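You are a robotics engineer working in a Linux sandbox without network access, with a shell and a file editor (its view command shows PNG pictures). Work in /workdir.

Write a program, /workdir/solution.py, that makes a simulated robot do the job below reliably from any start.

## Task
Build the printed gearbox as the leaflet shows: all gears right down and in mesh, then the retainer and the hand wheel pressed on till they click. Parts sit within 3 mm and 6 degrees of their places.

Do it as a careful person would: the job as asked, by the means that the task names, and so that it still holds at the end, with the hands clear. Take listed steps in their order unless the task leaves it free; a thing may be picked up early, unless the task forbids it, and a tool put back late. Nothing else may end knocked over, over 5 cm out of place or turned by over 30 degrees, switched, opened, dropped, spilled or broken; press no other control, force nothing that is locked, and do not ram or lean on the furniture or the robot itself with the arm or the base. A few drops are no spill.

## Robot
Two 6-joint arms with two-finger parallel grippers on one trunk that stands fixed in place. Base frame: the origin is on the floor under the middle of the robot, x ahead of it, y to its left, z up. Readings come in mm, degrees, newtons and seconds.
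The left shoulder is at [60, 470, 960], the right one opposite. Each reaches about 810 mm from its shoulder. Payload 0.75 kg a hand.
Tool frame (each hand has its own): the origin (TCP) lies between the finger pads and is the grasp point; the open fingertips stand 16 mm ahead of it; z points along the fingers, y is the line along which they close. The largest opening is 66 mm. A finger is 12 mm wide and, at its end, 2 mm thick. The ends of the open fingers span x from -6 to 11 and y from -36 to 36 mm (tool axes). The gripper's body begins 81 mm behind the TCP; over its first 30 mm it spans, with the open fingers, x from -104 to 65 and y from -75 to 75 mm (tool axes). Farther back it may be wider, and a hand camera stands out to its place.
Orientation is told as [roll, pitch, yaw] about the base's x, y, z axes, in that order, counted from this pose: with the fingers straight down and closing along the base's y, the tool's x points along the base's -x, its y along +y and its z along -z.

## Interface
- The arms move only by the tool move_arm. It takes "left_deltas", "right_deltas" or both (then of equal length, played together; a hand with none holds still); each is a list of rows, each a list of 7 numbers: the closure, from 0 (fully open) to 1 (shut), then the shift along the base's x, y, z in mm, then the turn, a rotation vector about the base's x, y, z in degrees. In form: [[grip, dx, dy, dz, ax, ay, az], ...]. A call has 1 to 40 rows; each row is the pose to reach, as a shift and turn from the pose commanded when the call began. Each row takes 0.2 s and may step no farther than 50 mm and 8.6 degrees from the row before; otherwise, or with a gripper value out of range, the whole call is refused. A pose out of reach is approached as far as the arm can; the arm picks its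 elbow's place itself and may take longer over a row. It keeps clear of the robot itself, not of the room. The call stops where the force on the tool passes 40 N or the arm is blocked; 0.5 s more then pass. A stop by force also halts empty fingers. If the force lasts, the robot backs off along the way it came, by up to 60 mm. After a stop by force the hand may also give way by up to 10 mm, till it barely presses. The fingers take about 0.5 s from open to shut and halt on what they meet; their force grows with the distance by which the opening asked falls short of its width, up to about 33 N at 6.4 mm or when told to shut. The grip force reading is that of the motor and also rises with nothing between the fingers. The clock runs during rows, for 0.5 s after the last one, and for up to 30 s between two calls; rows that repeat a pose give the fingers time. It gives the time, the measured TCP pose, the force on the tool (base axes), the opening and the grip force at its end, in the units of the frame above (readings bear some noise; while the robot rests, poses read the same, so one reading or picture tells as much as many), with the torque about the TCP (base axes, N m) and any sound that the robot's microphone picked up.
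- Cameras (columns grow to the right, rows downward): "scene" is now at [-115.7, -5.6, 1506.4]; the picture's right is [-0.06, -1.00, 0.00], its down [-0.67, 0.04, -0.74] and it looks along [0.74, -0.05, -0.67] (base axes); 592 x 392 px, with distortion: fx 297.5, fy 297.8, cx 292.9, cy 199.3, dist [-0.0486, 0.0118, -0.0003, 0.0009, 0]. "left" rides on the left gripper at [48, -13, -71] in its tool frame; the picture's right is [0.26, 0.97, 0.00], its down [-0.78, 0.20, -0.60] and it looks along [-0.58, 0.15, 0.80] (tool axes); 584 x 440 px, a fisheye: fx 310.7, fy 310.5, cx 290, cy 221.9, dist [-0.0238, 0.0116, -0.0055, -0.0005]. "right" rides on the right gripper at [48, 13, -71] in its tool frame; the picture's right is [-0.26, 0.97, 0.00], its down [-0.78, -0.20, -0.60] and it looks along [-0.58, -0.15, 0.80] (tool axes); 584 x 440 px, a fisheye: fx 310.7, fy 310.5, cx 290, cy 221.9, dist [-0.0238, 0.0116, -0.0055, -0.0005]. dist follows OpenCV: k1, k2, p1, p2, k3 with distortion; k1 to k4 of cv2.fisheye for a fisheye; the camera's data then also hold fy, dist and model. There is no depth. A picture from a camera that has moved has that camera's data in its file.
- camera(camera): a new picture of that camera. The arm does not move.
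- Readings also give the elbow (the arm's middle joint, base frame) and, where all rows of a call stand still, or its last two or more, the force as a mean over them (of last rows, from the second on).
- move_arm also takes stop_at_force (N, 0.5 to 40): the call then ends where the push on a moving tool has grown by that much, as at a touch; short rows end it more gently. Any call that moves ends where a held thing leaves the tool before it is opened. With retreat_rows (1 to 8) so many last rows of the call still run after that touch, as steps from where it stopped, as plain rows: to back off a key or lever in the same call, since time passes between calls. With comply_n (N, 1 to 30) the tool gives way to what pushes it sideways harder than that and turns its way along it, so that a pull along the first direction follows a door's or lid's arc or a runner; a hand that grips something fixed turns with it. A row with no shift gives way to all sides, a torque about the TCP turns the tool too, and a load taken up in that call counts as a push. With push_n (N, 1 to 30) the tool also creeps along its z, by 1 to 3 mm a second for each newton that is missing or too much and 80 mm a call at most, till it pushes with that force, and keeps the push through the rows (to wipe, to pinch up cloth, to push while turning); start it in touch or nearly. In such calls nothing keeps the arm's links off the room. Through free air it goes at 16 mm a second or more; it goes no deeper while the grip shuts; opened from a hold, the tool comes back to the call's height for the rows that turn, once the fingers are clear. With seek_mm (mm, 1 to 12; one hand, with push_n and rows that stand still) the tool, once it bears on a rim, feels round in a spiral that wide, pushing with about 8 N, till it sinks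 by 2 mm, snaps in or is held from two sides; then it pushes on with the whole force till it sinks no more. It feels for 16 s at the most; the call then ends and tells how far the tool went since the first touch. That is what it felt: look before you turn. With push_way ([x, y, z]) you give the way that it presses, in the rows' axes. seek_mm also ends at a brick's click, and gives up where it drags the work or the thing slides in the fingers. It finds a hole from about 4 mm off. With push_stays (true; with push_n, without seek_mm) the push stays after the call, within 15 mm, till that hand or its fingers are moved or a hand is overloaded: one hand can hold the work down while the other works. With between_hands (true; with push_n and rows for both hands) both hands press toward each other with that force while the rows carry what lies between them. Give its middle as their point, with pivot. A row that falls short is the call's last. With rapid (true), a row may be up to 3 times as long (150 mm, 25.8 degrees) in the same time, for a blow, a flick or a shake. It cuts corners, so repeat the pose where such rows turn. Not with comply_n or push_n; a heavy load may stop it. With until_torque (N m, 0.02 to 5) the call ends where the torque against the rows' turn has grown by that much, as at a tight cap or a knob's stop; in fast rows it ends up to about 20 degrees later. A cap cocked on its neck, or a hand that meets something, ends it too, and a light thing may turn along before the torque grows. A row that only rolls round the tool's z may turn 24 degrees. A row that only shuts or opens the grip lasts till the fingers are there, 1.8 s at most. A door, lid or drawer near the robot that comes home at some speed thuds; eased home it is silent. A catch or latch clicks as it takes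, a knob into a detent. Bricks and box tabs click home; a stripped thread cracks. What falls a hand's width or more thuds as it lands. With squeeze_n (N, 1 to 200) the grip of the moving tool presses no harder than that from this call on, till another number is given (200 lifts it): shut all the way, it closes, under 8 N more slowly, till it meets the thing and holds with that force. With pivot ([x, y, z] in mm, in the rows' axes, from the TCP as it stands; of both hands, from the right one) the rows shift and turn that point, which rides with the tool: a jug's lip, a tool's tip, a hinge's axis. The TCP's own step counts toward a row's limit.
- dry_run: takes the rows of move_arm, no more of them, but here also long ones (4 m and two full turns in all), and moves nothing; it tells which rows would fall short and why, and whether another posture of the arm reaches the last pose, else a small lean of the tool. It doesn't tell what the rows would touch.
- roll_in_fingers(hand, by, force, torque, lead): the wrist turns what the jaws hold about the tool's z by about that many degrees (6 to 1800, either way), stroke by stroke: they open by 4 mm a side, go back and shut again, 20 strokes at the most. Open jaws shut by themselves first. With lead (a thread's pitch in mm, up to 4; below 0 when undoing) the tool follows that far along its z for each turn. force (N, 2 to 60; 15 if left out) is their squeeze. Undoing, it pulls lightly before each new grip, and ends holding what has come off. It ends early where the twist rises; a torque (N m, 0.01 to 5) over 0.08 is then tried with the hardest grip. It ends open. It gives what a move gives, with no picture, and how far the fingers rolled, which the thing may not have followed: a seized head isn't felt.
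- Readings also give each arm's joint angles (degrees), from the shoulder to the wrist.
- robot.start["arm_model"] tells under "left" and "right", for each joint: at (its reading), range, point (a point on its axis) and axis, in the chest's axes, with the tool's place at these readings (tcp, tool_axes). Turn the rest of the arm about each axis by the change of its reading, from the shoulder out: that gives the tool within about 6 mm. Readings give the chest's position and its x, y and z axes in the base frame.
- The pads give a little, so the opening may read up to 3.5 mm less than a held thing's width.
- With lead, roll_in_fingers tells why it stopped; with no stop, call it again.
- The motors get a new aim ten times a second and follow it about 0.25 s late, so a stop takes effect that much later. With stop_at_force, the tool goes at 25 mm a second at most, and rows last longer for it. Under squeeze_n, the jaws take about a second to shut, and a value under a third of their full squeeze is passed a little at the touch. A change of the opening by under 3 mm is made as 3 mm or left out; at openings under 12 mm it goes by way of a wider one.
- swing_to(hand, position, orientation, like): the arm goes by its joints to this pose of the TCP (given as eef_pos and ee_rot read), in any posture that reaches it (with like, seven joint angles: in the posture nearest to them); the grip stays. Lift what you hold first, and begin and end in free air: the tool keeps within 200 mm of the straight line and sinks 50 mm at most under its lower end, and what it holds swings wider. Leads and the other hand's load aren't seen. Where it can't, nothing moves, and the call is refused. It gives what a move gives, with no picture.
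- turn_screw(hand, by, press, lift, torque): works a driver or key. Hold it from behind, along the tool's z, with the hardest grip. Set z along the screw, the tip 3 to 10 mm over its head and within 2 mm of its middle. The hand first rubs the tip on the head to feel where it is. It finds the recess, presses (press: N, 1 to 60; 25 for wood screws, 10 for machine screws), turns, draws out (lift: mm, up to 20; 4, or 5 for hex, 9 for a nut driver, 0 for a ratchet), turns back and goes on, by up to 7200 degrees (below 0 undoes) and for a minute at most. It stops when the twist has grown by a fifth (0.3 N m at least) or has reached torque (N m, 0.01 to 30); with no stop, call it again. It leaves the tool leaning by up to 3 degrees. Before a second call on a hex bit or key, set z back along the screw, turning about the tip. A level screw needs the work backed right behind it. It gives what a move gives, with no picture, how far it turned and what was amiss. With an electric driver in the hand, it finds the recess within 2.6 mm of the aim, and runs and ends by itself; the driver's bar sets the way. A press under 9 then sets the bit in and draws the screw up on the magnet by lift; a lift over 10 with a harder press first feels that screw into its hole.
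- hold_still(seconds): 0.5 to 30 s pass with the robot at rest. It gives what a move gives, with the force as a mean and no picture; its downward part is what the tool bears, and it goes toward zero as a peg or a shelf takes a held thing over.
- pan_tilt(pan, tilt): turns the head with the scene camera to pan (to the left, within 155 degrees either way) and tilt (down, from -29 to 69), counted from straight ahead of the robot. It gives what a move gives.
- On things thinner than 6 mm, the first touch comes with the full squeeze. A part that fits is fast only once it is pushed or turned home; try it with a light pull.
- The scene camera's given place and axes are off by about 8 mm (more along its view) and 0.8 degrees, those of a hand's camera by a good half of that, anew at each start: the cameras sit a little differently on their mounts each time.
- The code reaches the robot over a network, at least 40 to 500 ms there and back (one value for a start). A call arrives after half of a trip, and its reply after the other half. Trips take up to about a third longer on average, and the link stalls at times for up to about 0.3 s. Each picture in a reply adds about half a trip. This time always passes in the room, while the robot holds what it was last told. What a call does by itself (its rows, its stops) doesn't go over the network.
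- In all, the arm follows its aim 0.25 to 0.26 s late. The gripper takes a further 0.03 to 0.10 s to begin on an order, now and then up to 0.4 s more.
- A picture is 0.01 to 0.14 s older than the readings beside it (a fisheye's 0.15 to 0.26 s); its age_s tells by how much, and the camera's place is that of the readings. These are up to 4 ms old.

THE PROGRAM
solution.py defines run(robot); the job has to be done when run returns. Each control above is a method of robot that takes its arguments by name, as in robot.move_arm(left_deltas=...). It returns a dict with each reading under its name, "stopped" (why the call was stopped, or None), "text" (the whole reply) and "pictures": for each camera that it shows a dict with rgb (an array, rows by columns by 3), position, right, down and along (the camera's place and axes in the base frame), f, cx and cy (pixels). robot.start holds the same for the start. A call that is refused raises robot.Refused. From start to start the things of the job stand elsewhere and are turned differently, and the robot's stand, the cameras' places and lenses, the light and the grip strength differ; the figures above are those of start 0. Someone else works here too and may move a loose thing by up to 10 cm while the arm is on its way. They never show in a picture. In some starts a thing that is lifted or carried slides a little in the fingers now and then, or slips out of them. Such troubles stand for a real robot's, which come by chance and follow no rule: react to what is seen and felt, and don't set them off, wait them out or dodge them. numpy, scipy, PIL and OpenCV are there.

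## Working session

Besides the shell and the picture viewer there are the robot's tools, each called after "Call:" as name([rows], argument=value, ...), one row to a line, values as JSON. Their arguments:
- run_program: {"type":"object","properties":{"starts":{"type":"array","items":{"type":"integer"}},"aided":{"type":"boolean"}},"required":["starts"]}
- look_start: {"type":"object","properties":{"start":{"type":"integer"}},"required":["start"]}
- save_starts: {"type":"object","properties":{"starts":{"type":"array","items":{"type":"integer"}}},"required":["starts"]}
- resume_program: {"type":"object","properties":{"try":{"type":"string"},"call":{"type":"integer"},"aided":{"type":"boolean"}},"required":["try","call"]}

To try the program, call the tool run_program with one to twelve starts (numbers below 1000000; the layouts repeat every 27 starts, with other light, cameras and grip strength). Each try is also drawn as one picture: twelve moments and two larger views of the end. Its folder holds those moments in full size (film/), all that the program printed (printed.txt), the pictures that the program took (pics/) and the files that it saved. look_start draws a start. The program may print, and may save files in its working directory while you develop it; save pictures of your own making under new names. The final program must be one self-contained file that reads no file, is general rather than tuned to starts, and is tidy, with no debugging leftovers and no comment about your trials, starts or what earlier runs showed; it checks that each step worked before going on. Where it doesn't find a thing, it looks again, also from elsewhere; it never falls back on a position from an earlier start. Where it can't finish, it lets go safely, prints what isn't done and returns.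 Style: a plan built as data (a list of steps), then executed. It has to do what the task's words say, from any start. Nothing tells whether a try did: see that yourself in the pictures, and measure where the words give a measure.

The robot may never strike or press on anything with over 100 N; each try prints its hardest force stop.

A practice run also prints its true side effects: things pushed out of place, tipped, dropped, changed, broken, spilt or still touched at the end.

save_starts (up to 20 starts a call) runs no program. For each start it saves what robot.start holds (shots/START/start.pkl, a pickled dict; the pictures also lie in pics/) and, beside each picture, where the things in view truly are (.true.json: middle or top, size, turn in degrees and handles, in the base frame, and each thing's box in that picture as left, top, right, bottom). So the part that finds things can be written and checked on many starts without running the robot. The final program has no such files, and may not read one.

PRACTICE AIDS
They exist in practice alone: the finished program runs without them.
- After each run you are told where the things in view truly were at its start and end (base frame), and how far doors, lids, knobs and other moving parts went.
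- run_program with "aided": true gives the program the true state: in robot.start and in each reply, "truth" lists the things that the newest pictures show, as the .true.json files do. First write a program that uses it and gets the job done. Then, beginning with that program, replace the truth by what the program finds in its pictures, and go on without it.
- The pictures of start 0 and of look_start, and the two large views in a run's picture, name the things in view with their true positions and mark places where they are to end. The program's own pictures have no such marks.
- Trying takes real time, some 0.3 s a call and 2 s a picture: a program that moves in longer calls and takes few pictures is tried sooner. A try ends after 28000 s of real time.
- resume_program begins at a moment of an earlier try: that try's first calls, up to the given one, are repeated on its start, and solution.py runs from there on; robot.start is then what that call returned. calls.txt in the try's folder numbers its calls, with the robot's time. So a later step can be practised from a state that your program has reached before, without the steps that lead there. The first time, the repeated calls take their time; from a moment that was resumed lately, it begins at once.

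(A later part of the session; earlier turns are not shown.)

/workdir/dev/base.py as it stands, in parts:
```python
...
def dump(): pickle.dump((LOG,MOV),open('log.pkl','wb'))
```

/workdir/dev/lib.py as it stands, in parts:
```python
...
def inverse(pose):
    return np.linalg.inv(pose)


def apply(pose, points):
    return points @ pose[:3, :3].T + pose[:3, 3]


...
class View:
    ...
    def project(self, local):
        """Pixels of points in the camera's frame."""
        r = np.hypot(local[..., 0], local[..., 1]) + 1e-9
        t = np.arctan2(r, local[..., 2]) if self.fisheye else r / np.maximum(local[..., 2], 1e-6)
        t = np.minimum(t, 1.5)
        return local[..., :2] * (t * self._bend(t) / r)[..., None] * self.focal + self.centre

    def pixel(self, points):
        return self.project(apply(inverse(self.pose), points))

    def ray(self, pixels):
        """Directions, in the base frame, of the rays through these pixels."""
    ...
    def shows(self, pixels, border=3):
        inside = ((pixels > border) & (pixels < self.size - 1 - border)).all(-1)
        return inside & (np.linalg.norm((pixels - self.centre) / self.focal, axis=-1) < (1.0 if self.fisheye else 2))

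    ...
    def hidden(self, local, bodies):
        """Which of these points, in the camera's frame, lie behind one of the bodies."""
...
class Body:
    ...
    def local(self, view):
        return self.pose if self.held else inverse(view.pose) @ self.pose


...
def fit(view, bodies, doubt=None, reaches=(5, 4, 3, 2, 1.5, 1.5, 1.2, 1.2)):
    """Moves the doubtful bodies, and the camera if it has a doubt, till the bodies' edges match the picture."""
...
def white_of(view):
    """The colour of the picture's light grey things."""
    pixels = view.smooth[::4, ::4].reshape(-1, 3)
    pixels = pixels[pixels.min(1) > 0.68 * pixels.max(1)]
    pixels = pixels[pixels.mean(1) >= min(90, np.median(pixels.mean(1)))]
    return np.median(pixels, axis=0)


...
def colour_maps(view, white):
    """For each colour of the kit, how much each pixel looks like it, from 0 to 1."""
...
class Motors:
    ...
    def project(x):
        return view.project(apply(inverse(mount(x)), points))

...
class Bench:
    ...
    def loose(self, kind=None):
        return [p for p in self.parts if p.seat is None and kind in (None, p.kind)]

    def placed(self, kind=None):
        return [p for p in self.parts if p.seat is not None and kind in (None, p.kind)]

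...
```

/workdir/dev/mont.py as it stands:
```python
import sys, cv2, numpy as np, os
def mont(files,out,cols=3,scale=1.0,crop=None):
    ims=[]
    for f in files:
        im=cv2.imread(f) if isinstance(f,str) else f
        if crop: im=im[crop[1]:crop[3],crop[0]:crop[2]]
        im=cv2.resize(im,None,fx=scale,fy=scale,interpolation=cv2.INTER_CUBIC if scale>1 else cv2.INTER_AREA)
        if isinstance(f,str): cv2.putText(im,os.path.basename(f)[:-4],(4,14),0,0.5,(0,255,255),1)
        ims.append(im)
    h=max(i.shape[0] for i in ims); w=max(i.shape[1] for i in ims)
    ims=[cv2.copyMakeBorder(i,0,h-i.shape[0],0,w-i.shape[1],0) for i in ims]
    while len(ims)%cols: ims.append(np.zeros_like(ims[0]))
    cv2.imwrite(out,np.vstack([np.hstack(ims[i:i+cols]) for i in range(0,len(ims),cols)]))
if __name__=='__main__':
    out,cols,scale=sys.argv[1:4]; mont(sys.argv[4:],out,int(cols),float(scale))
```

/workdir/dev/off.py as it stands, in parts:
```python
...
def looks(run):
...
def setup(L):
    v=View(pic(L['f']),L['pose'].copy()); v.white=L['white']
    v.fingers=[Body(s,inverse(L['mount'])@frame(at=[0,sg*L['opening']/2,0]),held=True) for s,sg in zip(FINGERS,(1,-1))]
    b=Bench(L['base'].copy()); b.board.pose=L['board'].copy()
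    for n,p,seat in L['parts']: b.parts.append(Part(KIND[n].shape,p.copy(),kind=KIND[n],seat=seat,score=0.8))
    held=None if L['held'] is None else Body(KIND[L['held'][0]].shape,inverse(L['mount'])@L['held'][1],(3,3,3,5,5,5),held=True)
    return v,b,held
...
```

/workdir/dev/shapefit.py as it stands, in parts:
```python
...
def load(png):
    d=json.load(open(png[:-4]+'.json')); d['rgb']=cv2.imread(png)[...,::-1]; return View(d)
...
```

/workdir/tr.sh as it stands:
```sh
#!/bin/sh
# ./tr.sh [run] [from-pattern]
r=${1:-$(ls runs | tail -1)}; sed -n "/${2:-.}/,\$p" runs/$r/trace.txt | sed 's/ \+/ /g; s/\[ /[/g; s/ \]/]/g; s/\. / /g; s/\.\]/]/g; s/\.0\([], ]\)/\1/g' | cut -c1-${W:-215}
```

Call:
run_program(starts=[7,18,11,14,21,23,24,25,26], aided=true)

```text
start 7: the program ran to its end; ended at 630 s after 302 calls; force stops 0; side effects: none; picture: runs/029_start7/film.png
truly, at the start (base frame, mm): sun gear middle [352.0, 129.0, 752.0], turned -46.0 degrees; planet gear middle [475.0, -175.0, 762.0], turned -90.0 degrees; planet gear middle [472.0, -255.0, 762.0], turned -73.0 degrees; planet gear middle [628.0, -165.0, 762.0], turned -56.0 degrees; ring gear middle [621.0, 87.0, 757.0], turned 25.0 degrees; three-armed retainer middle [600.0, -256.0, 763.0], turned -70.0 degrees; hand wheel middle [427.0, 55.0, 759.0], turned 147.0 degrees; folded teal t-shirt middle [522.0, -500.0, 792.0], turned -90.0 degrees; folded teal t-shirt middle [533.0, -501.0, 771.0], turned -89.0 degrees; folded teal t-shirt middle [525.0, -497.0, 750.0], turned -91.0 degrees; gearbox base middle [555.0, -60.0, 771.0], turned -90.0 degrees; gearbox kit board middle [550.0, -60.0, 745.0], turned -90.0 degrees
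truly, at the end (base frame, mm): sun gear middle [555.0, -59.0, 789.0], turned -93.0 degrees; planet gear middle [584.0, -60.0, 772.0], turned -73.0 degrees; planet gear middle [540.0, -85.0, 772.0], turned -72.0 degrees; planet gear middle [540.0, -34.0, 772.0], turned -72.0 degrees; ring gear middle [554.0, -60.0, 767.0], turned 20.0 degrees; three-armed retainer middle [566.0, -59.0, 788.0], turned -89.0 degrees; hand wheel middle [555.0, -59.0, 816.0], turned 146.0 degrees; teal t-shirt middle [565.0, 424.0, 779.0], its own corners (two of the hem, then the upper outer ends) [[560.0, 343.0, 746.0], [542.0, 419.0, 745.0], [663.0, 440.0, 745.0], [492.0, 363.0, 747.0]], the middle of its top edge [618.0, 514.0, 745.0], 17% lying open; folded teal t-shirt middle [522.0, -500.0, 792.0], turned -90.0 degrees; folded teal t-shirt middle [533.0, -501.0, 771.0], turned -89.0 degrees; washing tub middle [575.0, 415.0, 770.0], turned 0.0 degrees; folded teal t-shirt middle [525.0, -497.0, 750.0], turned -91.0 degrees; gearbox base middle [555.0, -59.0, 771.0], turned -90.0 degrees; boxed spool middle [350.0, 746.0, 1055.0], turned 0.0 degrees; gearbox kit board middle [550.0, -60.0, 745.0], turned -90.0 degrees; boxed spool middle [435.0, 754.0, 1055.0], turned 0.0 degrees
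The gearbox is built.

start 18: the program ran to its end; ended at 532 s after 295 calls; force stops 0; side effects: none; picture: runs/029_start18/film.png
truly, at the start (base frame, mm): sun gear middle [355.0, 154.0, 752.0], turned -50.0 degrees; planet gear middle [436.0, -180.0, 762.0], turned -136.0 degrees; planet gear middle [472.0, -255.0, 762.0], turned -73.0 degrees; planet gear middle [628.0, -165.0, 762.0], turned -56.0 degrees; ring gear middle [584.0, 154.0, 757.0], turned -109.0 degrees; three-armed retainer middle [600.0, -257.0, 763.0], turned -70.0 degrees; hand wheel middle [461.0, 88.0, 759.0], turned 56.0 degrees; folded teal t-shirt middle [522.0, -500.0, 792.0], turned -90.0 degrees; folded teal t-shirt middle [533.0, -501.0, 771.0], turned -89.0 degrees; gearbox base middle [555.0, -60.0, 771.0], turned -90.0 degrees; gearbox kit board middle [550.0, -60.0, 745.0], turned -90.0 degrees; folded teal t-shirt middle [524.0, -498.0, 750.0], turned -91.0 degrees; teal t-shirt middle [565.0, 423.0, 779.0], its own corners (two of the hem, then the upper outer ends) [[561.0, 343.0, 746.0], [542.0, 419.0, 745.0], [664.0, 440.0, 745.0], [492.0, 363.0, 747.0]], the middle of its top edge [618.0, 514.0, 745.0], 17% lying open; washing tub middle [575.0, 415.0, 770.0], turned 0.0 degrees
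truly, at the end (base frame, mm): sun gear middle [557.0, -61.0, 789.0], turned -96.0 degrees; planet gear middle [543.0, -87.0, 772.0], turned -95.0 degrees; planet gear middle [587.0, -60.0, 772.0], turned -35.0 degrees; planet gear middle [542.0, -36.0, 772.0], turned -66.0 degrees; ring gear middle [556.0, -61.0, 767.0], turned -175.0 degrees; three-armed retainer middle [568.0, -61.0, 788.0], turned -88.0 degrees; hand wheel middle [557.0, -61.0, 816.0], turned 56.0 degrees; teal t-shirt middle [565.0, 423.0, 779.0], its own corners (two of the hem, then the upper outer ends) [[561.0, 343.0, 746.0], [542.0, 419.0, 745.0], [664.0, 440.0, 745.0], [492.0, 363.0, 747.0]], the middle of its top edge [618.0, 514.0, 745.0], 17% lying open; folded teal t-shirt middle [522.0, -500.0, 792.0], turned -90.0 degrees; folded teal t-shirt middle [533.0, -501.0, 771.0], turned -89.0 degrees; washing tub middle [575.0, 415.0, 770.0], turned 0.0 degrees; folded teal t-shirt middle [524.0, -498.0, 750.0], turned -91.0 degrees; gearbox base middle [557.0, -61.0, 771.0], turned -88.0 degrees; boxed spool middle [350.0, 746.0, 1055.0], turned 0.0 degrees; gearbox kit board middle [550.0, -60.0, 745.0], turned -90.0 degrees; boxed spool middle [435.0, 754.0, 1055.0], turned 0.0 degrees
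The gearbox is built.

start 11: the program ran to its end; ended at 699 s after 362 calls; force stops 0; side effects: none; picture: runs/029_start11/film.png
truly, at the start (base frame, mm): sun gear middle [452.0, 124.0, 779.0], turned -84.0 degrees; planet gear middle [373.0, -165.0, 752.0], turned 155.0 degrees; planet gear middle [445.0, -255.0, 762.0], turned 2.0 degrees; planet gear middle [628.0, -165.0, 762.0], turned -56.0 degrees; ring gear middle [613.0, 106.0, 757.0], turned 167.0 degrees; three-armed retainer middle [605.0, -277.0, 763.0], turned 171.0 degrees; hand wheel middle [437.0, 55.0, 759.0], turned 31.0 degrees; folded teal t-shirt middle [522.0, -500.0, 792.0], turned -90.0 degrees; folded teal t-shirt middle [533.0, -501.0, 771.0], turned -89.0 degrees; folded teal t-shirt middle [525.0, -497.0, 750.0], turned -91.0 degrees; gearbox base middle [555.0, -60.0, 771.0], turned -90.0 degrees
truly, at the end (base frame, mm): sun gear middle [555.0, -62.0, 789.0], turned -63.0 degrees; planet gear middle [540.0, -87.0, 772.0], turned -161.0 degrees; planet gear middle [585.0, -62.0, 772.0], turned 19.0 degrees; planet gear middle [541.0, -36.0, 772.0], turned -73.0 degrees; ring gear middle [556.0, -61.0, 767.0], turned 161.0 degrees; three-armed retainer middle [544.0, -200.0, 763.0], turned 30.0 degrees; hand wheel middle [437.0, 55.0, 759.0], turned 31.0 degrees; teal t-shirt middle [565.0, 424.0, 779.0], its own corners (two of the hem, then the upper outer ends) [[560.0, 343.0, 746.0], [542.0, 419.0, 745.0], [663.0, 440.0, 745.0], [492.0, 363.0, 747.0]], the middle of its top edge [618.0, 514.0, 745.0], 17% lying open; folded teal t-shirt middle [522.0, -500.0, 792.0], turned -90.0 degrees; washing tub middle [575.0, 415.0, 770.0], turned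 0.0 degrees; folded teal t-shirt middle [533.0, -501.0, 771.0], turned -89.0 degrees; folded teal t-shirt middle [525.0, -497.0, 750.0], turned -91.0 degrees; gearbox base middle [556.0, -62.0, 771.0], turned -91.0 degrees; gearbox kit board middle [550.0, -60.0, 745.0], turned -90.0 degrees
Stopped: the retainer is not between the fingers. Not done: retainer pressed on till it clicks; hand wheel pressed on till it clicks.

start 14: the program ran to its end; ended at 456 s after 266 calls; force stops 0; side effects: none; picture: runs/029_start14/film.png
truly, at the start (base frame, mm): sun gear middle [449.0, 134.0, 779.0], turned -145.0 degrees; planet gear middle [427.0, -126.0, 762.0], turned 100.0 degrees; planet gear middle [468.0, -270.0, 762.0], turned 164.0 degrees; planet gear middle [628.0, -165.0, 762.0], turned -56.0 degrees; ring gear middle [610.0, 140.0, 757.0], turned 109.0 degrees; three-armed retainer middle [600.0, -257.0, 763.0], turned -70.0 degrees; hand wheel middle [441.0, 37.0, 759.0], turned -47.0 degrees; gearbox base middle [555.0, -60.0, 771.0], turned -90.0 degrees; gearbox kit board middle [550.0, -60.0, 745.0], turned -90.0 degrees; teal t-shirt middle [565.0, 423.0, 779.0], its own corners (two of the hem, then the upper outer ends) [[561.0, 343.0, 746.0], [542.0, 419.0, 745.0], [664.0, 440.0, 745.0], [492.0, 363.0, 747.0]], the middle of its top edge [618.0, 514.0, 745.0], 17% lying open; washing tub middle [575.0, 415.0, 770.0], turned 0.0 degrees
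truly, at the end (base frame, mm): sun gear middle [556.0, -62.0, 789.0], turned -132.0 degrees; planet gear middle [586.0, -61.0, 772.0], turned 90.0 degrees; planet gear middle [543.0, -89.0, 772.0], turned -146.0 degrees; planet gear middle [540.0, -37.0, 772.0], turned -56.0 degrees; ring gear middle [557.0, -63.0, 767.0], turned 58.0 degrees; three-armed retainer middle [567.0, -62.0, 788.0], turned -87.0 degrees; hand wheel middle [556.0, -62.0, 816.0], turned -64.0 degrees; teal t-shirt middle [565.0, 423.0, 779.0], its own corners (two of the hem, then the upper outer ends) [[561.0, 343.0, 746.0], [542.0, 419.0, 745.0], [664.0, 440.0, 745.0], [492.0, 363.0, 747.0]], the middle of its top edge [618.0, 514.0, 745.0], 17% lying open; folded teal t-shirt middle [522.0, -500.0, 792.0], turned -90.0 degrees; folded teal t-shirt middle [533.0, -501.0, 771.0], turned -89.0 degrees; washing tub middle [575.0, 415.0, 770.0], turned 0.0 degrees; folded teal t-shirt middle [524.0, -498.0, 750.0], turned -91.0 degrees; gearbox base middle [556.0, -62.0, 771.0], turned -87.0 degrees; boxed spool middle [350.0, 746.0, 1055.0], turned 0.0 degrees; gearbox kit board middle [550.0, -60.0, 745.0], turned -90.0 degrees; boxed spool middle [435.0, 754.0, 1055.0], turned 0.0 degrees
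The gearbox is built.

start 21: the program ran to its end; ended at 530 s after 285 calls; force stops 0; side effects: none; picture: runs/029_start21/film.png
truly, at the start (base frame, mm): sun gear middle [472.0, 245.0, 779.0], turned -79.0 degrees; planet gear middle [475.0, -75.0, 762.0], turned -90.0 degrees; planet gear middle [472.0, -155.0, 762.0], turned -73.0 degrees; planet gear middle [628.0, -65.0, 762.0], turned -56.0 degrees; ring gear middle [577.0, 245.0, 757.0], turned -111.0 degrees; three-armed retainer middle [600.0, -157.0, 763.0], turned -70.0 degrees; hand wheel middle [448.0, 172.0, 759.0], turned -14.0 degrees; teal t-shirt middle [565.0, 523.0, 779.0], its own corners (two of the hem, then the upper outer ends) [[561.0, 443.0, 746.0], [542.0, 519.0, 745.0], [664.0, 540.0, 745.0], [492.0, 463.0, 747.0]], the middle of its top edge [618.0, 614.0, 745.0], 17% lying open; gearbox base middle [555.0, 40.0, 771.0], turned -90.0 degrees; gearbox kit board middle [550.0, 40.0, 745.0], turned -90.0 degrees; washing tub middle [575.0, 515.0, 770.0], turned 0.0 degrees; folded teal t-shirt middle [522.0, -400.0, 792.0], turned -90.0 degrees; folded teal t-shirt middle [533.0, -401.0, 771.0], turned -89.0 degrees; folded teal t-shirt middle [524.0, -398.0, 750.0], turned -91.0 degrees
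truly, at the end (base frame, mm): sun gear middle [565.0, 49.0, 789.0], turned -102.0 degrees; planet gear middle [595.0, 48.0, 772.0], turned -96.0 degrees; planet gear middle [550.0, 74.0, 772.0], turned -33.0 degrees; planet gear middle [550.0, 23.0, 772.0], turned -32.0 degrees; ring gear middle [565.0, 47.0, 767.0], turned -136.0 degrees; three-armed retainer middle [559.0, 58.0, 788.0], turned 29.0 degrees; hand wheel middle [565.0, 49.0, 816.0], turned 10.0 degrees; folded teal t-shirt middle [522.0, -400.0, 792.0], turned -90.0 degrees; folded teal t-shirt middle [533.0, -401.0, 771.0], turned -89.0 degrees; folded teal t-shirt middle [524.0, -398.0, 750.0], turned -91.0 degrees; teal t-shirt middle [565.0, 523.0, 779.0], its own corners (two of the hem, then the upper outer ends) [[561.0, 443.0, 746.0], [542.0, 519.0, 745.0], [664.0, 540.0, 745.0], [492.0, 463.0, 747.0]], the middle of its top edge [618.0, 614.0, 745.0], 17% lying open; washing tub middle [575.0, 515.0, 770.0], turned 0.0 degrees; gearbox base middle [565.0, 49.0, 771.0], turned -90.0 degrees; gearbox kit board middle [550.0, 40.0, 745.0], turned -90.0 degrees
The gearbox is built.

start 23: the program ran to its end; ended at 667 s after 307 calls; force stops 0; side effects: none; picture: runs/029_start23/film.png
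truly, at the start (base frame, mm): sun gear middle [444.0, 110.0, 779.0], turned 23.0 degrees; planet gear middle [397.0, -150.0, 752.0], turned -88.0 degrees; planet gear middle [472.0, -255.0, 762.0], turned -73.0 degrees; planet gear middle [628.0, -165.0, 762.0], turned -56.0 degrees; ring gear middle [571.0, 91.0, 757.0], turned 5.0 degrees; three-armed retainer middle [600.0, -257.0, 763.0], turned -70.0 degrees; hand wheel middle [478.0, 58.0, 759.0], turned -90.0 degrees; gearbox base middle [555.0, -60.0, 771.0], turned -90.0 degrees; gearbox kit board middle [550.0, -60.0, 745.0], turned -90.0 degrees
truly, at the end (base frame, mm): sun gear middle [559.0, -59.0, 789.0], turned 28.0 degrees; planet gear middle [543.0, -85.0, 772.0], turned -75.0 degrees; planet gear middle [588.0, -60.0, 772.0], turned -74.0 degrees; planet gear middle [544.0, -33.0, 772.0], turned -73.0 degrees; ring gear middle [559.0, -60.0, 767.0], turned -1.0 degrees; three-armed retainer middle [569.0, -59.0, 788.0], turned -91.0 degrees; hand wheel middle [559.0, -59.0, 816.0], turned -95.0 degrees; teal t-shirt middle [565.0, 423.0, 779.0], its own corners (two of the hem, then the upper outer ends) [[561.0, 343.0, 746.0], [542.0, 419.0, 745.0], [664.0, 440.0, 745.0], [492.0, 363.0, 747.0]], the middle of its top edge [618.0, 514.0, 745.0], 17% lying open; folded teal t-shirt middle [522.0, -500.0, 792.0], turned -90.0 degrees; folded teal t-shirt middle [533.0, -501.0, 771.0], turned -89.0 degrees; washing tub middle [575.0, 415.0, 770.0], turned 0.0 degrees; folded teal t-shirt middle [524.0, -498.0, 750.0], turned -91.0 degrees; gearbox base middle [558.0, -59.0, 771.0], turned -91.0 degrees; gearbox kit board middle [550.0, -60.0, 745.0], turned -90.0 degrees; boxed spool middle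 [520.0, 753.0, 1055.0], turned 0.0 degrees
The gearbox is built.

start 24: the program ran to its end; ended at 554 s after 309 calls; force stops 0; side effects: none; picture: runs/029_start24/film.png
truly, at the start (base frame, mm): sun gear middle [439.0, 93.0, 779.0], turned 138.0 degrees; planet gear middle [442.0, -141.0, 762.0], turned 32.0 degrees; planet gear middle [472.0, -255.0, 762.0], turned -73.0 degrees; planet gear middle [628.0, -165.0, 762.0], turned -56.0 degrees; ring gear middle [625.0, 92.0, 757.0], turned 89.0 degrees; three-armed retainer middle [600.0, -256.0, 763.0], turned -70.0 degrees; hand wheel middle [496.0, 73.0, 759.0], turned -169.0 degrees; gearbox base middle [555.0, -60.0, 771.0], turned -90.0 degrees; gearbox kit board middle [550.0, -60.0, 745.0], turned -90.0 degrees; folded teal t-shirt middle [522.0, -500.0, 792.0], turned -90.0 degrees; folded teal t-shirt middle [533.0, -501.0, 771.0], turned -89.0 degrees; folded teal t-shirt middle [525.0, -497.0, 750.0], turned -91.0 degrees; teal t-shirt middle [565.0, 424.0, 779.0], its own corners (two of the hem, then the upper outer ends) [[560.0, 343.0, 746.0], [542.0, 419.0, 745.0], [663.0, 440.0, 745.0], [492.0, 363.0, 747.0]], the middle of its top edge [618.0, 514.0, 745.0], 17% lying open
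truly, at the end (base frame, mm): sun gear middle [561.0, -63.0, 789.0], turned 155.0 degrees; planet gear middle [591.0, -60.0, 772.0], turned 52.0 degrees; planet gear middle [549.0, -90.0, 772.0], turned -69.0 degrees; planet gear middle [544.0, -38.0, 772.0], turned -70.0 degrees; ring gear middle [562.0, -62.0, 767.0], turned 106.0 degrees; three-armed retainer middle [572.0, -62.0, 788.0], turned -85.0 degrees; hand wheel middle [561.0, -63.0, 816.0], turned 168.0 degrees; folded teal t-shirt middle [522.0, -500.0, 792.0], turned -90.0 degrees; teal t-shirt middle [565.0, 424.0, 779.0], its own corners (two of the hem, then the upper outer ends) [[560.0, 343.0, 746.0], [542.0, 419.0, 745.0], [663.0, 440.0, 745.0], [492.0, 363.0, 747.0]], the middle of its top edge [618.0, 514.0, 745.0], 17% lying open; folded teal t-shirt middle [533.0, -501.0, 771.0], turned -89.0 degrees; washing tub middle [575.0, 415.0, 770.0], turned 0.0 degrees; folded teal t-shirt middle [525.0, -497.0, 750.0], turned -91.0 degrees; gearbox base middle [561.0, -63.0, 771.0], turned -85.0 degrees; boxed spool middle [350.0, 746.0, 1055.0], turned 0.0 degrees; gearbox kit board middle [550.0, -60.0, 745.0], turned -90.0 degrees; boxed spool middle [435.0, 754.0, 1055.0], turned 0.0 degrees
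The gearbox is built.

start 25: the program ran to its end; ended at 566 s after 282 calls; force stops 0; side effects: none; picture: runs/029_start25/film.png
truly, at the start (base frame, mm): sun gear middle [399.0, 246.0, 769.0], turned -41.0 degrees; planet gear middle [427.0, -83.0, 762.0], turned -175.0 degrees; planet gear middle [439.0, -156.0, 762.0], turned 72.0 degrees; planet gear middle [628.0, -65.0, 762.0], turned -56.0 degrees; ring gear middle [590.0, 220.0, 757.0], turned -86.0 degrees; three-armed retainer middle [600.0, -157.0, 763.0], turned -70.0 degrees; hand wheel middle [476.0, 203.0, 759.0], turned 93.0 degrees; gearbox base middle [555.0, 40.0, 771.0], turned -90.0 degrees; gearbox kit board middle [550.0, 40.0, 745.0], turned -90.0 degrees; teal t-shirt middle [565.0, 523.0, 779.0], its own corners (two of the hem, then the upper outer ends) [[561.0, 443.0, 746.0], [542.0, 519.0, 745.0], [664.0, 540.0, 745.0], [492.0, 463.0, 747.0]], the middle of its top edge [618.0, 614.0, 745.0], 17% lying open; washing tub middle [575.0, 515.0, 770.0], turned 0.0 degrees
truly, at the end (base frame, mm): sun gear middle [555.0, 41.0, 789.0], turned -60.0 degrees; planet gear middle [585.0, 39.0, 772.0], turned -138.0 degrees; planet gear middle [541.0, 67.0, 772.0], turned 101.0 degrees; planet gear middle [539.0, 15.0, 772.0], turned -48.0 degrees; ring gear middle [555.0, 40.0, 767.0], turned -122.0 degrees; three-armed retainer middle [550.0, 50.0, 788.0], turned 28.0 degrees; hand wheel middle [555.0, 41.0, 816.0], turned 97.0 degrees; folded teal t-shirt middle [522.0, -400.0, 792.0], turned -90.0 degrees; folded teal t-shirt middle [533.0, -401.0, 771.0], turned -89.0 degrees; folded teal t-shirt middle [524.0, -398.0, 750.0], turned -91.0 degrees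; teal t-shirt middle [565.0, 523.0, 779.0], its own corners (two of the hem, then the upper outer ends) [[561.0, 443.0, 746.0], [542.0, 519.0, 745.0], [664.0, 540.0, 745.0], [492.0, 463.0, 747.0]], the middle of its top edge [618.0, 614.0, 745.0], 17% lying open; washing tub middle [575.0, 515.0, 770.0], turned 0.0 degrees; gearbox base middle [555.0, 40.0, 771.0], turned -92.0 degrees; gearbox kit board middle [550.0, 40.0, 745.0], turned -90.0 degrees
The gearbox is built.

start 26: the program ran to its end; ended at 507 s after 259 calls; force stops 0; side effects: none; picture: runs/029_start26/film.png
truly, at the start (base frame, mm): sun gear middle [398.0, 150.0, 769.0], turned 84.0 degrees; planet gear middle [405.0, -120.0, 752.0], turned -56.0 degrees; planet gear middle [429.0, -268.0, 762.0], turned -83.0 degrees; planet gear middle [628.0, -165.0, 762.0], turned -56.0 degrees; ring gear middle [598.0, 139.0, 757.0], turned 136.0 degrees; three-armed retainer middle [600.0, -256.0, 763.0], turned -70.0 degrees; hand wheel middle [454.0, 29.0, 759.0], turned 124.0 degrees; teal t-shirt middle [565.0, 424.0, 779.0], its own corners (two of the hem, then the upper outer ends) [[560.0, 343.0, 746.0], [542.0, 419.0, 745.0], [663.0, 440.0, 745.0], [492.0, 363.0, 747.0]], the middle of its top edge [618.0, 514.0, 745.0], 17% lying open; washing tub middle [575.0, 415.0, 770.0], turned 0.0 degrees; gearbox base middle [555.0, -60.0, 771.0], turned -90.0 degrees; gearbox kit board middle [550.0, -60.0, 745.0], turned -90.0 degrees
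truly, at the end (base frame, mm): sun gear middle [556.0, -60.0, 789.0], turned 89.0 degrees; planet gear middle [539.0, -35.0, 772.0], turned -40.0 degrees; planet gear middle [541.0, -86.0, 772.0], turned -70.0 degrees; planet gear middle [585.0, -59.0, 772.0], turned -70.0 degrees; ring gear middle [555.0, -60.0, 767.0], turned 73.0 degrees; three-armed retainer middle [566.0, -60.0, 788.0], turned -89.0 degrees; hand wheel middle [556.0, -60.0, 816.0], turned 115.0 degrees; teal t-shirt middle [565.0, 424.0, 779.0], its own corners (two of the hem, then the upper outer ends) [[560.0, 343.0, 746.0], [542.0, 419.0, 745.0], [663.0, 440.0, 745.0], [492.0, 363.0, 747.0]], the middle of its top edge [618.0, 514.0, 745.0], 17% lying open; folded teal t-shirt middle [522.0, -500.0, 792.0], turned -90.0 degrees; folded teal t-shirt middle [533.0, -501.0, 771.0], turned -89.0 degrees; washing tub middle [575.0, 415.0, 770.0], turned 0.0 degrees; folded teal t-shirt middle [525.0, -497.0, 750.0], turned -91.0 degrees; gearbox base middle [555.0, -60.0, 771.0], turned -89.0 degrees; boxed spool middle [350.0, 746.0, 1055.0], turned 0.0 degrees; gearbox kit board middle [550.0, -60.0, 745.0], turned -90.0 degrees; boxed spool middle [435.0, 754.0, 1055.0], turned 0.0 degrees
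The gearbox is built.
```

```bash
cd /workdir; python3 dev/sum.py 029; W=170 ./tr.sh 029_start11 "== retainer" | head -50
```

```text
7 | ok 302 calls 196+1023s a0.44 h0.39 i0.44 | e L~xRx.x R.. Rx../ R.. L.. R..* eR..*
11 | Stopped: the retainer is not between the fingers. Not done: retainer pressed on till it cl 362 calls 247+901s a0.44 h0.35 i0.51 | - ????R.. eR.. R.. R.. L.. x?R/.e?x??x?Rx?
      210 !weigh_up it can't be seen how the retainer sits in the fingers 
      212 !weigh_up it can't be seen how the retainer sits in the fingers 
      239 !weigh_up it can't be seen how the retainer sits in the fingers 
      258 !take the retainer is not between the fingers 
      271 !weigh_up it can't be seen how the retainer sits in the fingers 
      273 !weigh_up it can't be seen how the retainer sits in the fingers 
      295 !take the retainer is not between the fingers 
      308 !weigh_up it can't be seen how the retainer sits in the fingers 
      310 !weigh_up it can't be seen how the retainer sits in the fingers 
      336 !weigh_up it can't be seen how the retainer sits in the fingers 
      338 !weigh_up it can't be seen how the retainer sits in the fingers 
      360 !take the retainer is not between the fingers 
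14 | ok 266 calls 162+775s a0.51 h0.5 i0.52 | - R.x R.. R.. R.xx L.. R.x* R..*
18 | ok 295 calls 194+841s a0.46 h0.47 i0.52 | e L~xR.. R.. R.. R.. eL.. R..* R..*
21 | ok 285 calls 194+930s a0.34 h0.37 i0.46 | e L.. L... R.. Rx.xxx L.. R..* L..*
23 | ok 307 calls 177+1081s a0.48 h0.47 i0.5 | ee R.. R.x... Rxx.. R.. eL.. R..* R..*
24 | ok 309 calls 179+893s a0.44 h0.4 i0.52 | - R.. R/./. R.. R.. L?L?R.. R.xx* Rx..*
      164 'stopped in row 7 (left hand): the held thing left the tool; CM'] 
      165 !carry the left arm was stopped on its way 
      182 'stopped in row 5 (left hand): the held thing left the tool; CM'] 
      183 !carry the left arm was stopped on its way 
25 | ok 282 calls 178+885s a0.38 h0.43 i0.48 | e ?Lx.x L.. R.. R.. eL.. R..* eL..*
26 | ok 259 calls 179+766s a0.45 h0.38 i0.5 | - R.. R.. R.. Rx. eL.. R..* R..*
[199 214+533s] == retainer pressed on till it clicks
[199 215+533s] plan right retain [609.8 -268.7 749.2] tilt 0 yaw 21 s0.49 d133 cost 0.8 pick hd -43 ln 35 open 48 -> home [559 -66] hd 55 ln 35 drop 0 q [48 69 31]
[202 216+543s] looked -> retain [608.4 -269.4 749.4] tilt 1 yaw 20 s0.81 d180
[202 216+543s] plan right retain [608.4 -269.4 749.4] tilt 1 yaw 20 s0.81 d180 cost 0.5 pick hd -44 ln 30 open 48 -> home [559 -66] hd 55 ln 30 drop 0 q [50 63 39]
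[205 216+547s] follow True m0.62 [608.7 -269.2 749.6] 1
[207 217+550s] follow True m0.53 [608.5 -268.9 749.4] 1
[210 217+561s] TROUBLE in weigh_up it can't be seen how the retainer sits in the fingers
[210 217+561s] TROUBLE in take it can't be seen how the retainer sits in the fingers
[210 217+561s] RECOVER [('left', 65.6, None), ('right', 24.5, 'retainer')]
[210 217+561s] put cost 0 spot [601 -261] hd -44 ln 30 drop 0 q [53 63 60]
[212 217+564s] TROUBLE in weigh_up it can't be seen how the retainer sits in the fingers
[212 217+564s] TROUBLE in bring it can't be seen how the retainer sits in the fingers
[212 217+564s] TROUBLE in set_down it can't be seen how the retainer sits in the fingers
[221 217+592s] lower False [0.4 0.8 0.4 0.7 0.9 1 3.9 12.4]
[224 217+597s] SEARCH [603.6 -260.9 750.4]
[227 219+602s] plan right retain [601.5 -261.2 750.7] tilt 0 yaw 21 s0.89 d207 cost 0.4 pick hd 27 ln 25 open 48 -> home [559 -66] hd 5 ln 25 drop 0 q [57 49 56]
[229 220+605s] looked -> retain [601.4 -261.1 750.6] tilt 0 yaw 21 s0.85 d206
[229 220+605s] plan right retain [601.4 -261.1 750.6] tilt 0 yaw 21 s0.85 d206 cost 0.4 pick hd 32 ln 25 open 48 -> home [559 -66] hd 10 ln 25 drop 0 q [56 51 53]
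[232 220+609s] follow True m0.67 [603.2 -260.8 749] 0
[234 220+614s] follow True m0.56 [603.3 -260.2 748.9] 0
[237 221+625s] held retainer m0.51 open 24.8 change [-1.6 -0.3 -0.5 -0.2 -0.1 0.3] tip [2.8 0.5 19.4]
[237 221+625s] put cost 0.1 home [559 -66] hd 10 ln 25 drop 0 q [56 51 54]
[239 221+631s] TROUBLE in weigh_up it can't be seen how the retainer sits in the fingers
[239 221+631s] TROUBLE in miss it can't be seen how the retainer sits in the fingers
[239 221+631s] TROUBLE in bring it can't be seen how the retainer sits in the fingers
[239 221+631s] TROUBLE in deliver it can't be seen how the retainer sits in the fingers
[239 221+631s] RECOVER [('left', 65.6, None), ('right', 24.5, 'retainer')]
[239 221+631s] put cost 0 spot [551 -211] hd 10 ln 25 drop 0 q [40 88 30]
[241 222+637s] SLID retainer m0.51 open 24.5 change [0.2 0.1 -0.3 0.2 -0.9 6.6] tip [2.9 0.2 19.7]
[245 222+651s] lower True [1.2 0.6 2.3]
[250 223+659s] examined retain [551.2 -211.3 750.4] tilt 0 yaw 0 s0.51 dinf -> retain [551.1 -211.3 749.3] tilt 0 yaw 7 s0.88 d181
[250 223+659s] plan right retain [551.1 -211.3 749.3] tilt 0 yaw 7 s0.88 d181 cost 0.3 pick hd 33 ln 25 open 48 -> home [559 -66] hd 25 ln 25 drop 0 q [53 56 47]
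[252 225+662s] looked -> retain [551.3 -210.8 749] tilt 0 yaw 7 s0.87 d181
[252 225+662s] plan right retain [551.3 -210.8 749] tilt 0 yaw 7 s0.87 d181 cost 0.4 pick hd 43 ln 25 open 48 -> home [559 -66] hd 35 ln 25 drop 0 q [53 57 45]
[255 225+667s] follow True m0.63 [551.5 -211.3 749.1] 0
[257 225+672s] follow False m0.54 [551.2 -210.9 749.5] 0
[258 225+675s] TROUBLE in take the retainer is not between the fingers
[258 225+675s] RECOVER [('left', 65.6, None), ('right', 48, None)]
[258 225+675s] SEARCH [551.2 -210.9 750.4]
[261 227+679s] plan right retain [550.1 -211.9 750.5] tilt 0 yaw 7 s0.86 d208 cost 0.6 pick hd 87 ln 35 open 48 -> home [559 -66] hd 80 ln 35 drop 0 q [55 57 50]
[263 228+683s] looked -> retain [550.3 -212.8 750.7] tilt 0 yaw 7 s0.89 d205
[263 229+683s] plan right retain [550.3 -212.8 750.7] tilt 0 yaw 7 s0.89 d205 cost 0.3 pick hd 88 ln 35 open 48 -> home [559 -66] hd 80 ln 35 drop 0 q [55 57 50]
[266 229+688s] follow True m0.64 [551.1 -211.1 749.7] 0
[268 229+690s] follow True m0.52 [551 -211 749.4] 0
[271 229+698s] TROUBLE in weigh_up it can't be seen how the retainer sits in the fingers
[271 229+698s] TROUBLE in take it can't be seen how the retainer sits in the fingers
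[271 229+698s] RECOVER [('left', 65.6, None), ('right', 24.5, 'retainer')]
[271 229+698s] put cost 0 spot [551 -211] hd 88 ln 35 drop 0 q [47 77 53]
[273 230+701s] TROUBLE in weigh_up it can't be seen how the retainer sits in the fingers
[273 230+701s] TROUBLE in bring it can't be seen how the retainer sits in the fingers
```

```bash
cd /workdir && cat > dev/t_map.py <<'EOF'
import sys; sys.path.insert(0,'/workdir/dev')
from off import *
ims=[]
for a in sys.argv[1:]:
    run,call,col=a.split(':'); LL=looks(run); L=LL[min(c for c in LL if c>=int(call))]; v,b,h=setup(L)
    m=colour_maps(v,v.white)[col]; print(a,'white',v.white,'now',white_of(v))
    ims.append(np.vstack([v.rgb[...,::-1].astype(np.uint8),cv2.cvtColor((m*255).astype(np.uint8),cv2.COLOR_GRAY2BGR)]))
cv2.imwrite('/workdir/v/m.png',cv2.resize(np.hstack(ims),None,fx=0.6,fy=0.6,interpolation=cv2.INTER_AREA))
EOF
python3 dev/t_map.py 029_start11:210:white 029_start11:257:white 029_start11:239:white 029_start11:5:white; W=170 ./tr.sh 029_start11 | head -22
```

```text
029_start11:210:white white [167.06 147.62 127.86] now [171.58 148.49 125.47]
029_start11:257:white white [167.06 147.62 127.86] now [168.25 147.24 127.35]
029_start11:239:white white [167.06 147.62 127.86] now [167.79 146.59 126.69]
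029_start11:5:white white [167.06 147.62 127.86] now [167.06 147.62 127.86]
[0 0+0s] == find the base and the parts
[25 87+45s] base [557.2 -62.6 750.4] 0.26 board [551.2 -61.3 750.4] left [0.2 0.5 -1.5 -1.6 -0.4 0.3] [44.8 -21.5 -64.7] right [-0 0 0.1 -0.9 -0.5 -2.1] [42.1 14 -63.1]
[25 87+45s] sun ge [454.1 119.3 750.5] tilt 1 yaw 8 s0.66 d314
[25 87+45s] planet [377.7 -169.1 740.5] tilt 1 yaw 5 s0.91 d279
[25 87+45s] planet [629.4 -166.9 750.5] tilt 0 yaw 4 s0.84 d220
[25 87+45s] planet [447.6 -256.8 750.5] tilt 0 yaw 0 s0.64 d268
[25 87+45s] ring g [614.5 101.9 751.3] tilt 1 yaw -2 s0.87 d272
[25 87+45s] retain [609.1 -267.6 750.6] tilt 0 yaw 21 s0.77 d274
[25 87+45s] hand w [439.6 52.6 750.5] tilt 0 yaw 5 s0.71 d213
[25 87+45s] == sun gear onto the centre pin
[25 88+45s] plan right sun ge [454.1 119.3 750.5] tilt 1 yaw 8 s0.66 d314 cost 0.8 pick hd 68 ln 46 open 34 -> home [557 -63] hd 65 ln 45 drop 0 q [48 74 29]
[27 95+60s] looked -> sun ge [455.1 122 752.3] tilt 1 yaw 6 s0.65 d156
[27 96+60s] plan right sun ge [455.1 122 752.3] tilt 1 yaw 6 s0.65 d156 cost 0.7 pick hd 66 ln 46 open 34 -> home [557 -63] hd 65 ln 45 drop 0 q [48 74 29]
[29 99+65s] looked -> sun ge [454.7 121.3 753.6] tilt 1 yaw 6 s0.60 d157
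[29 99+65s] plan right sun ge [454.7 121.3 753.6] tilt 1 yaw 6 s0.60 d157 cost 0.7 pick hd 56 ln 41 open 34 -> home [557 -63] hd 55 ln 40 drop 0 q [47 73 25]
[31 108+69s] looked -> None
[31 108+69s] SEARCH [454.4 120.8 750.4]
[33 111+74s] SEARCH [454.4 120.8 750.4]
[35 114+80s] plan right sun ge [454.7 123.5 750.5] tilt 0 yaw 7 s0.88 d247 cost 0.8 pick hd 67 ln 45 open 34 -> home [557 -63] hd 65 ln 45 drop 0 q [48 74 29]
[37 120+85s] looked -> None
[37 120+85s] SEARCH [454.7 123.2 750.4]
[39 123+90s] SEARCH [454.7 123.2 750.4]
```

View /workdir/v/m.png

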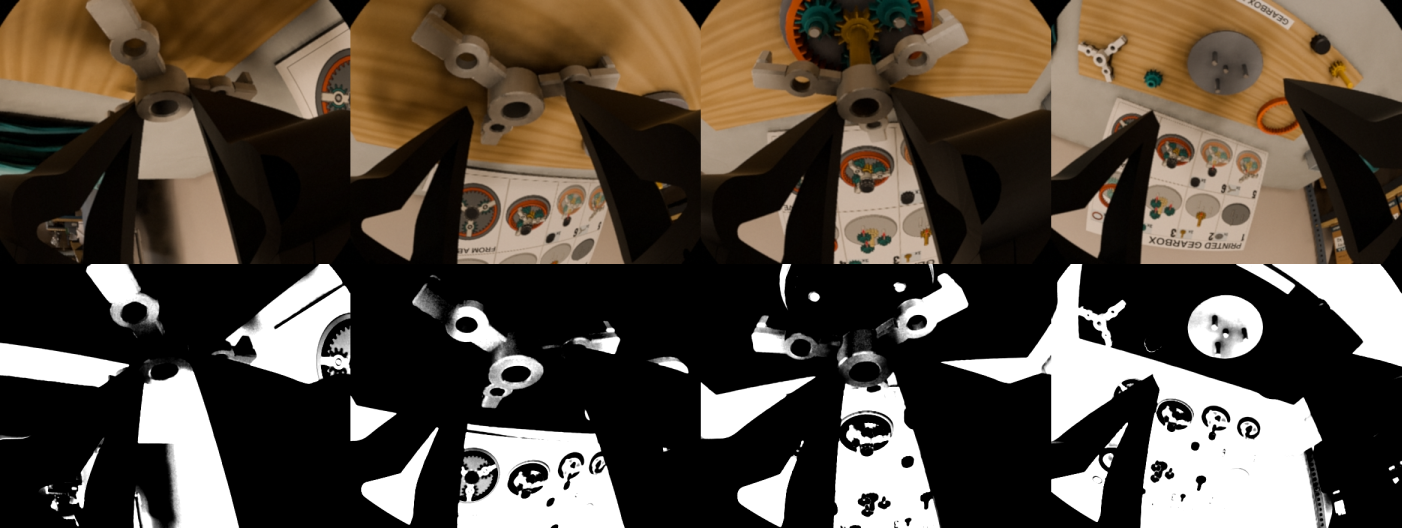

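```bash
cd /workdir && cat > dev/t_cols.py <<'EOF'
import sys; sys.path.insert(0,'/workdir/dev')
from off import *
from multiprocessing import Pool
def mask(v,b,others):
    loc=apply(b.local(v),b.shape.skin); m=np.zeros(v.rgb.shape[:2],np.uint8)
    px=v.project(loc); ok=v.shows(px)
    r=int(1.6*v.focal[0]/np.linalg.norm(loc,axis=1).mean())+1
    for u,w in px[ok]: cv2.circle(m,(int(u+.5),int(w+.5)),r,1,-1)
    m=cv2.erode(m,np.ones((2*r+5,2*r+5))); w,u=np.nonzero(m)
    if len(u)<150: return None
    k=np.random.default_rng(0).choice(len(u),150,replace=False); px=np.c_[u[k],w[k]]
    rays=v.ray(px)@v.pose[:3,:3]*(np.linalg.norm(loc,axis=1).mean()+10)
    return px[~v.hidden(rays,[*v.fingers,*others])]
def one(run):
    out=[]; LL=looks(run); calls=sorted(LL)
    for i,c in enumerate(calls):
        L=LL[c]
        if c<25 or i%2: continue
        v,b,h=setup(L); col=v.smooth/v.white+0.03
        bodies=[b.base,*[p for p in b.parts if not(h and p.seat is None and p.shape is h.shape)]]
        cand=[(L['held'][0],'held',h)] if h else [(p.kind.name,'near',p) for p in b.loose() if np.linalg.norm(p.middle-v.pose[:3,3])<110]
        cand+=[(p.kind.name,'placed',p) for p in b.placed() if not h and np.linalg.norm(p.middle-b.base.pose[:3,3])<70 and np.linalg.norm(p.middle-v.pose[:3,3])<230]
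        for n,t,body in cand:
            if t!='held':
                body.doubt=(3,3,3,1,1,3); fit(v,[body])
                if body.match<0.4: continue
            px=mask(v,body,[o for o in bodies if o is not body] if t!='held' else [])
            if px is not None and len(px)>40: out.append((run,c,n,t,col[px[:,1],px[:,0]]))
        pts=apply(b.board.pose,np.c_[np.random.uniform(-115,115,600),np.random.uniform(-260,260,600),np.zeros(600)])
        pts=pts[(np.linalg.norm(pts-v.pose[:3,3],axis=1)<200)]
        px=v.pixel(pts); ok=v.shows(px)
        ok&=~v.hidden(apply(inverse(v.pose),pts),[*v.fingers,*bodies,*([h] if h else [])])
        if ok.sum()>20: px=px[ok].astype(int); out.append((run,c,'board','bg',col[px[:,1],px[:,0]]))
    return out
if __name__=='__main__':
    runs=[os.path.basename(d) for r in sys.argv[1:] for d in sorted(glob.glob(f'/workdir/runs/{r}*'))]
    with Pool(2) as P: R=sum(P.map(one,runs,1),[])
    pickle.dump(R,open('/workdir/dev/cols.pkl','wb')); print(len(R))
EOF
time python3 dev/t_cols.py 024 025 028 029
cat > dev/t_cols2.py <<'EOF'
import sys; sys.path.insert(0,'/workdir/dev')
from off import *
R=pickle.load(open('/workdir/dev/cols.pkl','rb'))
cols={'board':(0,90,160),'retainer':(255,255,255),'sun gear':(0,255,255),'ring gear':(0,0,255),'hand wheel':(255,100,100)}
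def plot(sel,fx,fy):
    im=np.zeros((400,400,3),np.float32)
    for n,c in cols.items():
        P=np.vstack([r[4] for r in R if r[2]==n and sel(r)]); H=np.histogram2d(fy(P),fx(P),400//4,[[0,1.2],[0,1.2]])[0]
        im+=cv2.resize(np.sqrt(H/H.max())[::-1],(400,400),interpolation=cv2.INTER_NEAREST)[...,None]*c
    im=np.clip(im,0,255).astype(np.uint8)
    for t in np.arange(0,1.2,0.2): im[:,int(t/1.2*400)]=60; im[399-int(t/1.2*400)]=60
    return im
gr=lambda P:P[:,1]/P[:,0]; bg=lambda P:P[:,2]/P[:,1]; br=lambda P:P[:,2]/P[:,0]; top=lambda P:P.max(1)
rows=[np.hstack([plot(s,gr,bg),plot(s,top,br),plot(s,top,bg)]) for s in (lambda r:True,lambda r:r[0]=='029_start11' or r[2]=='hand wheel')]
cv2.imwrite('/workdir/v/m.png',np.vstack(rows))
EOF
python3 dev/t_cols2.py
```

```text
2373
real	0m22.470s
user	0m40.525s
sys	0m0.508s
```

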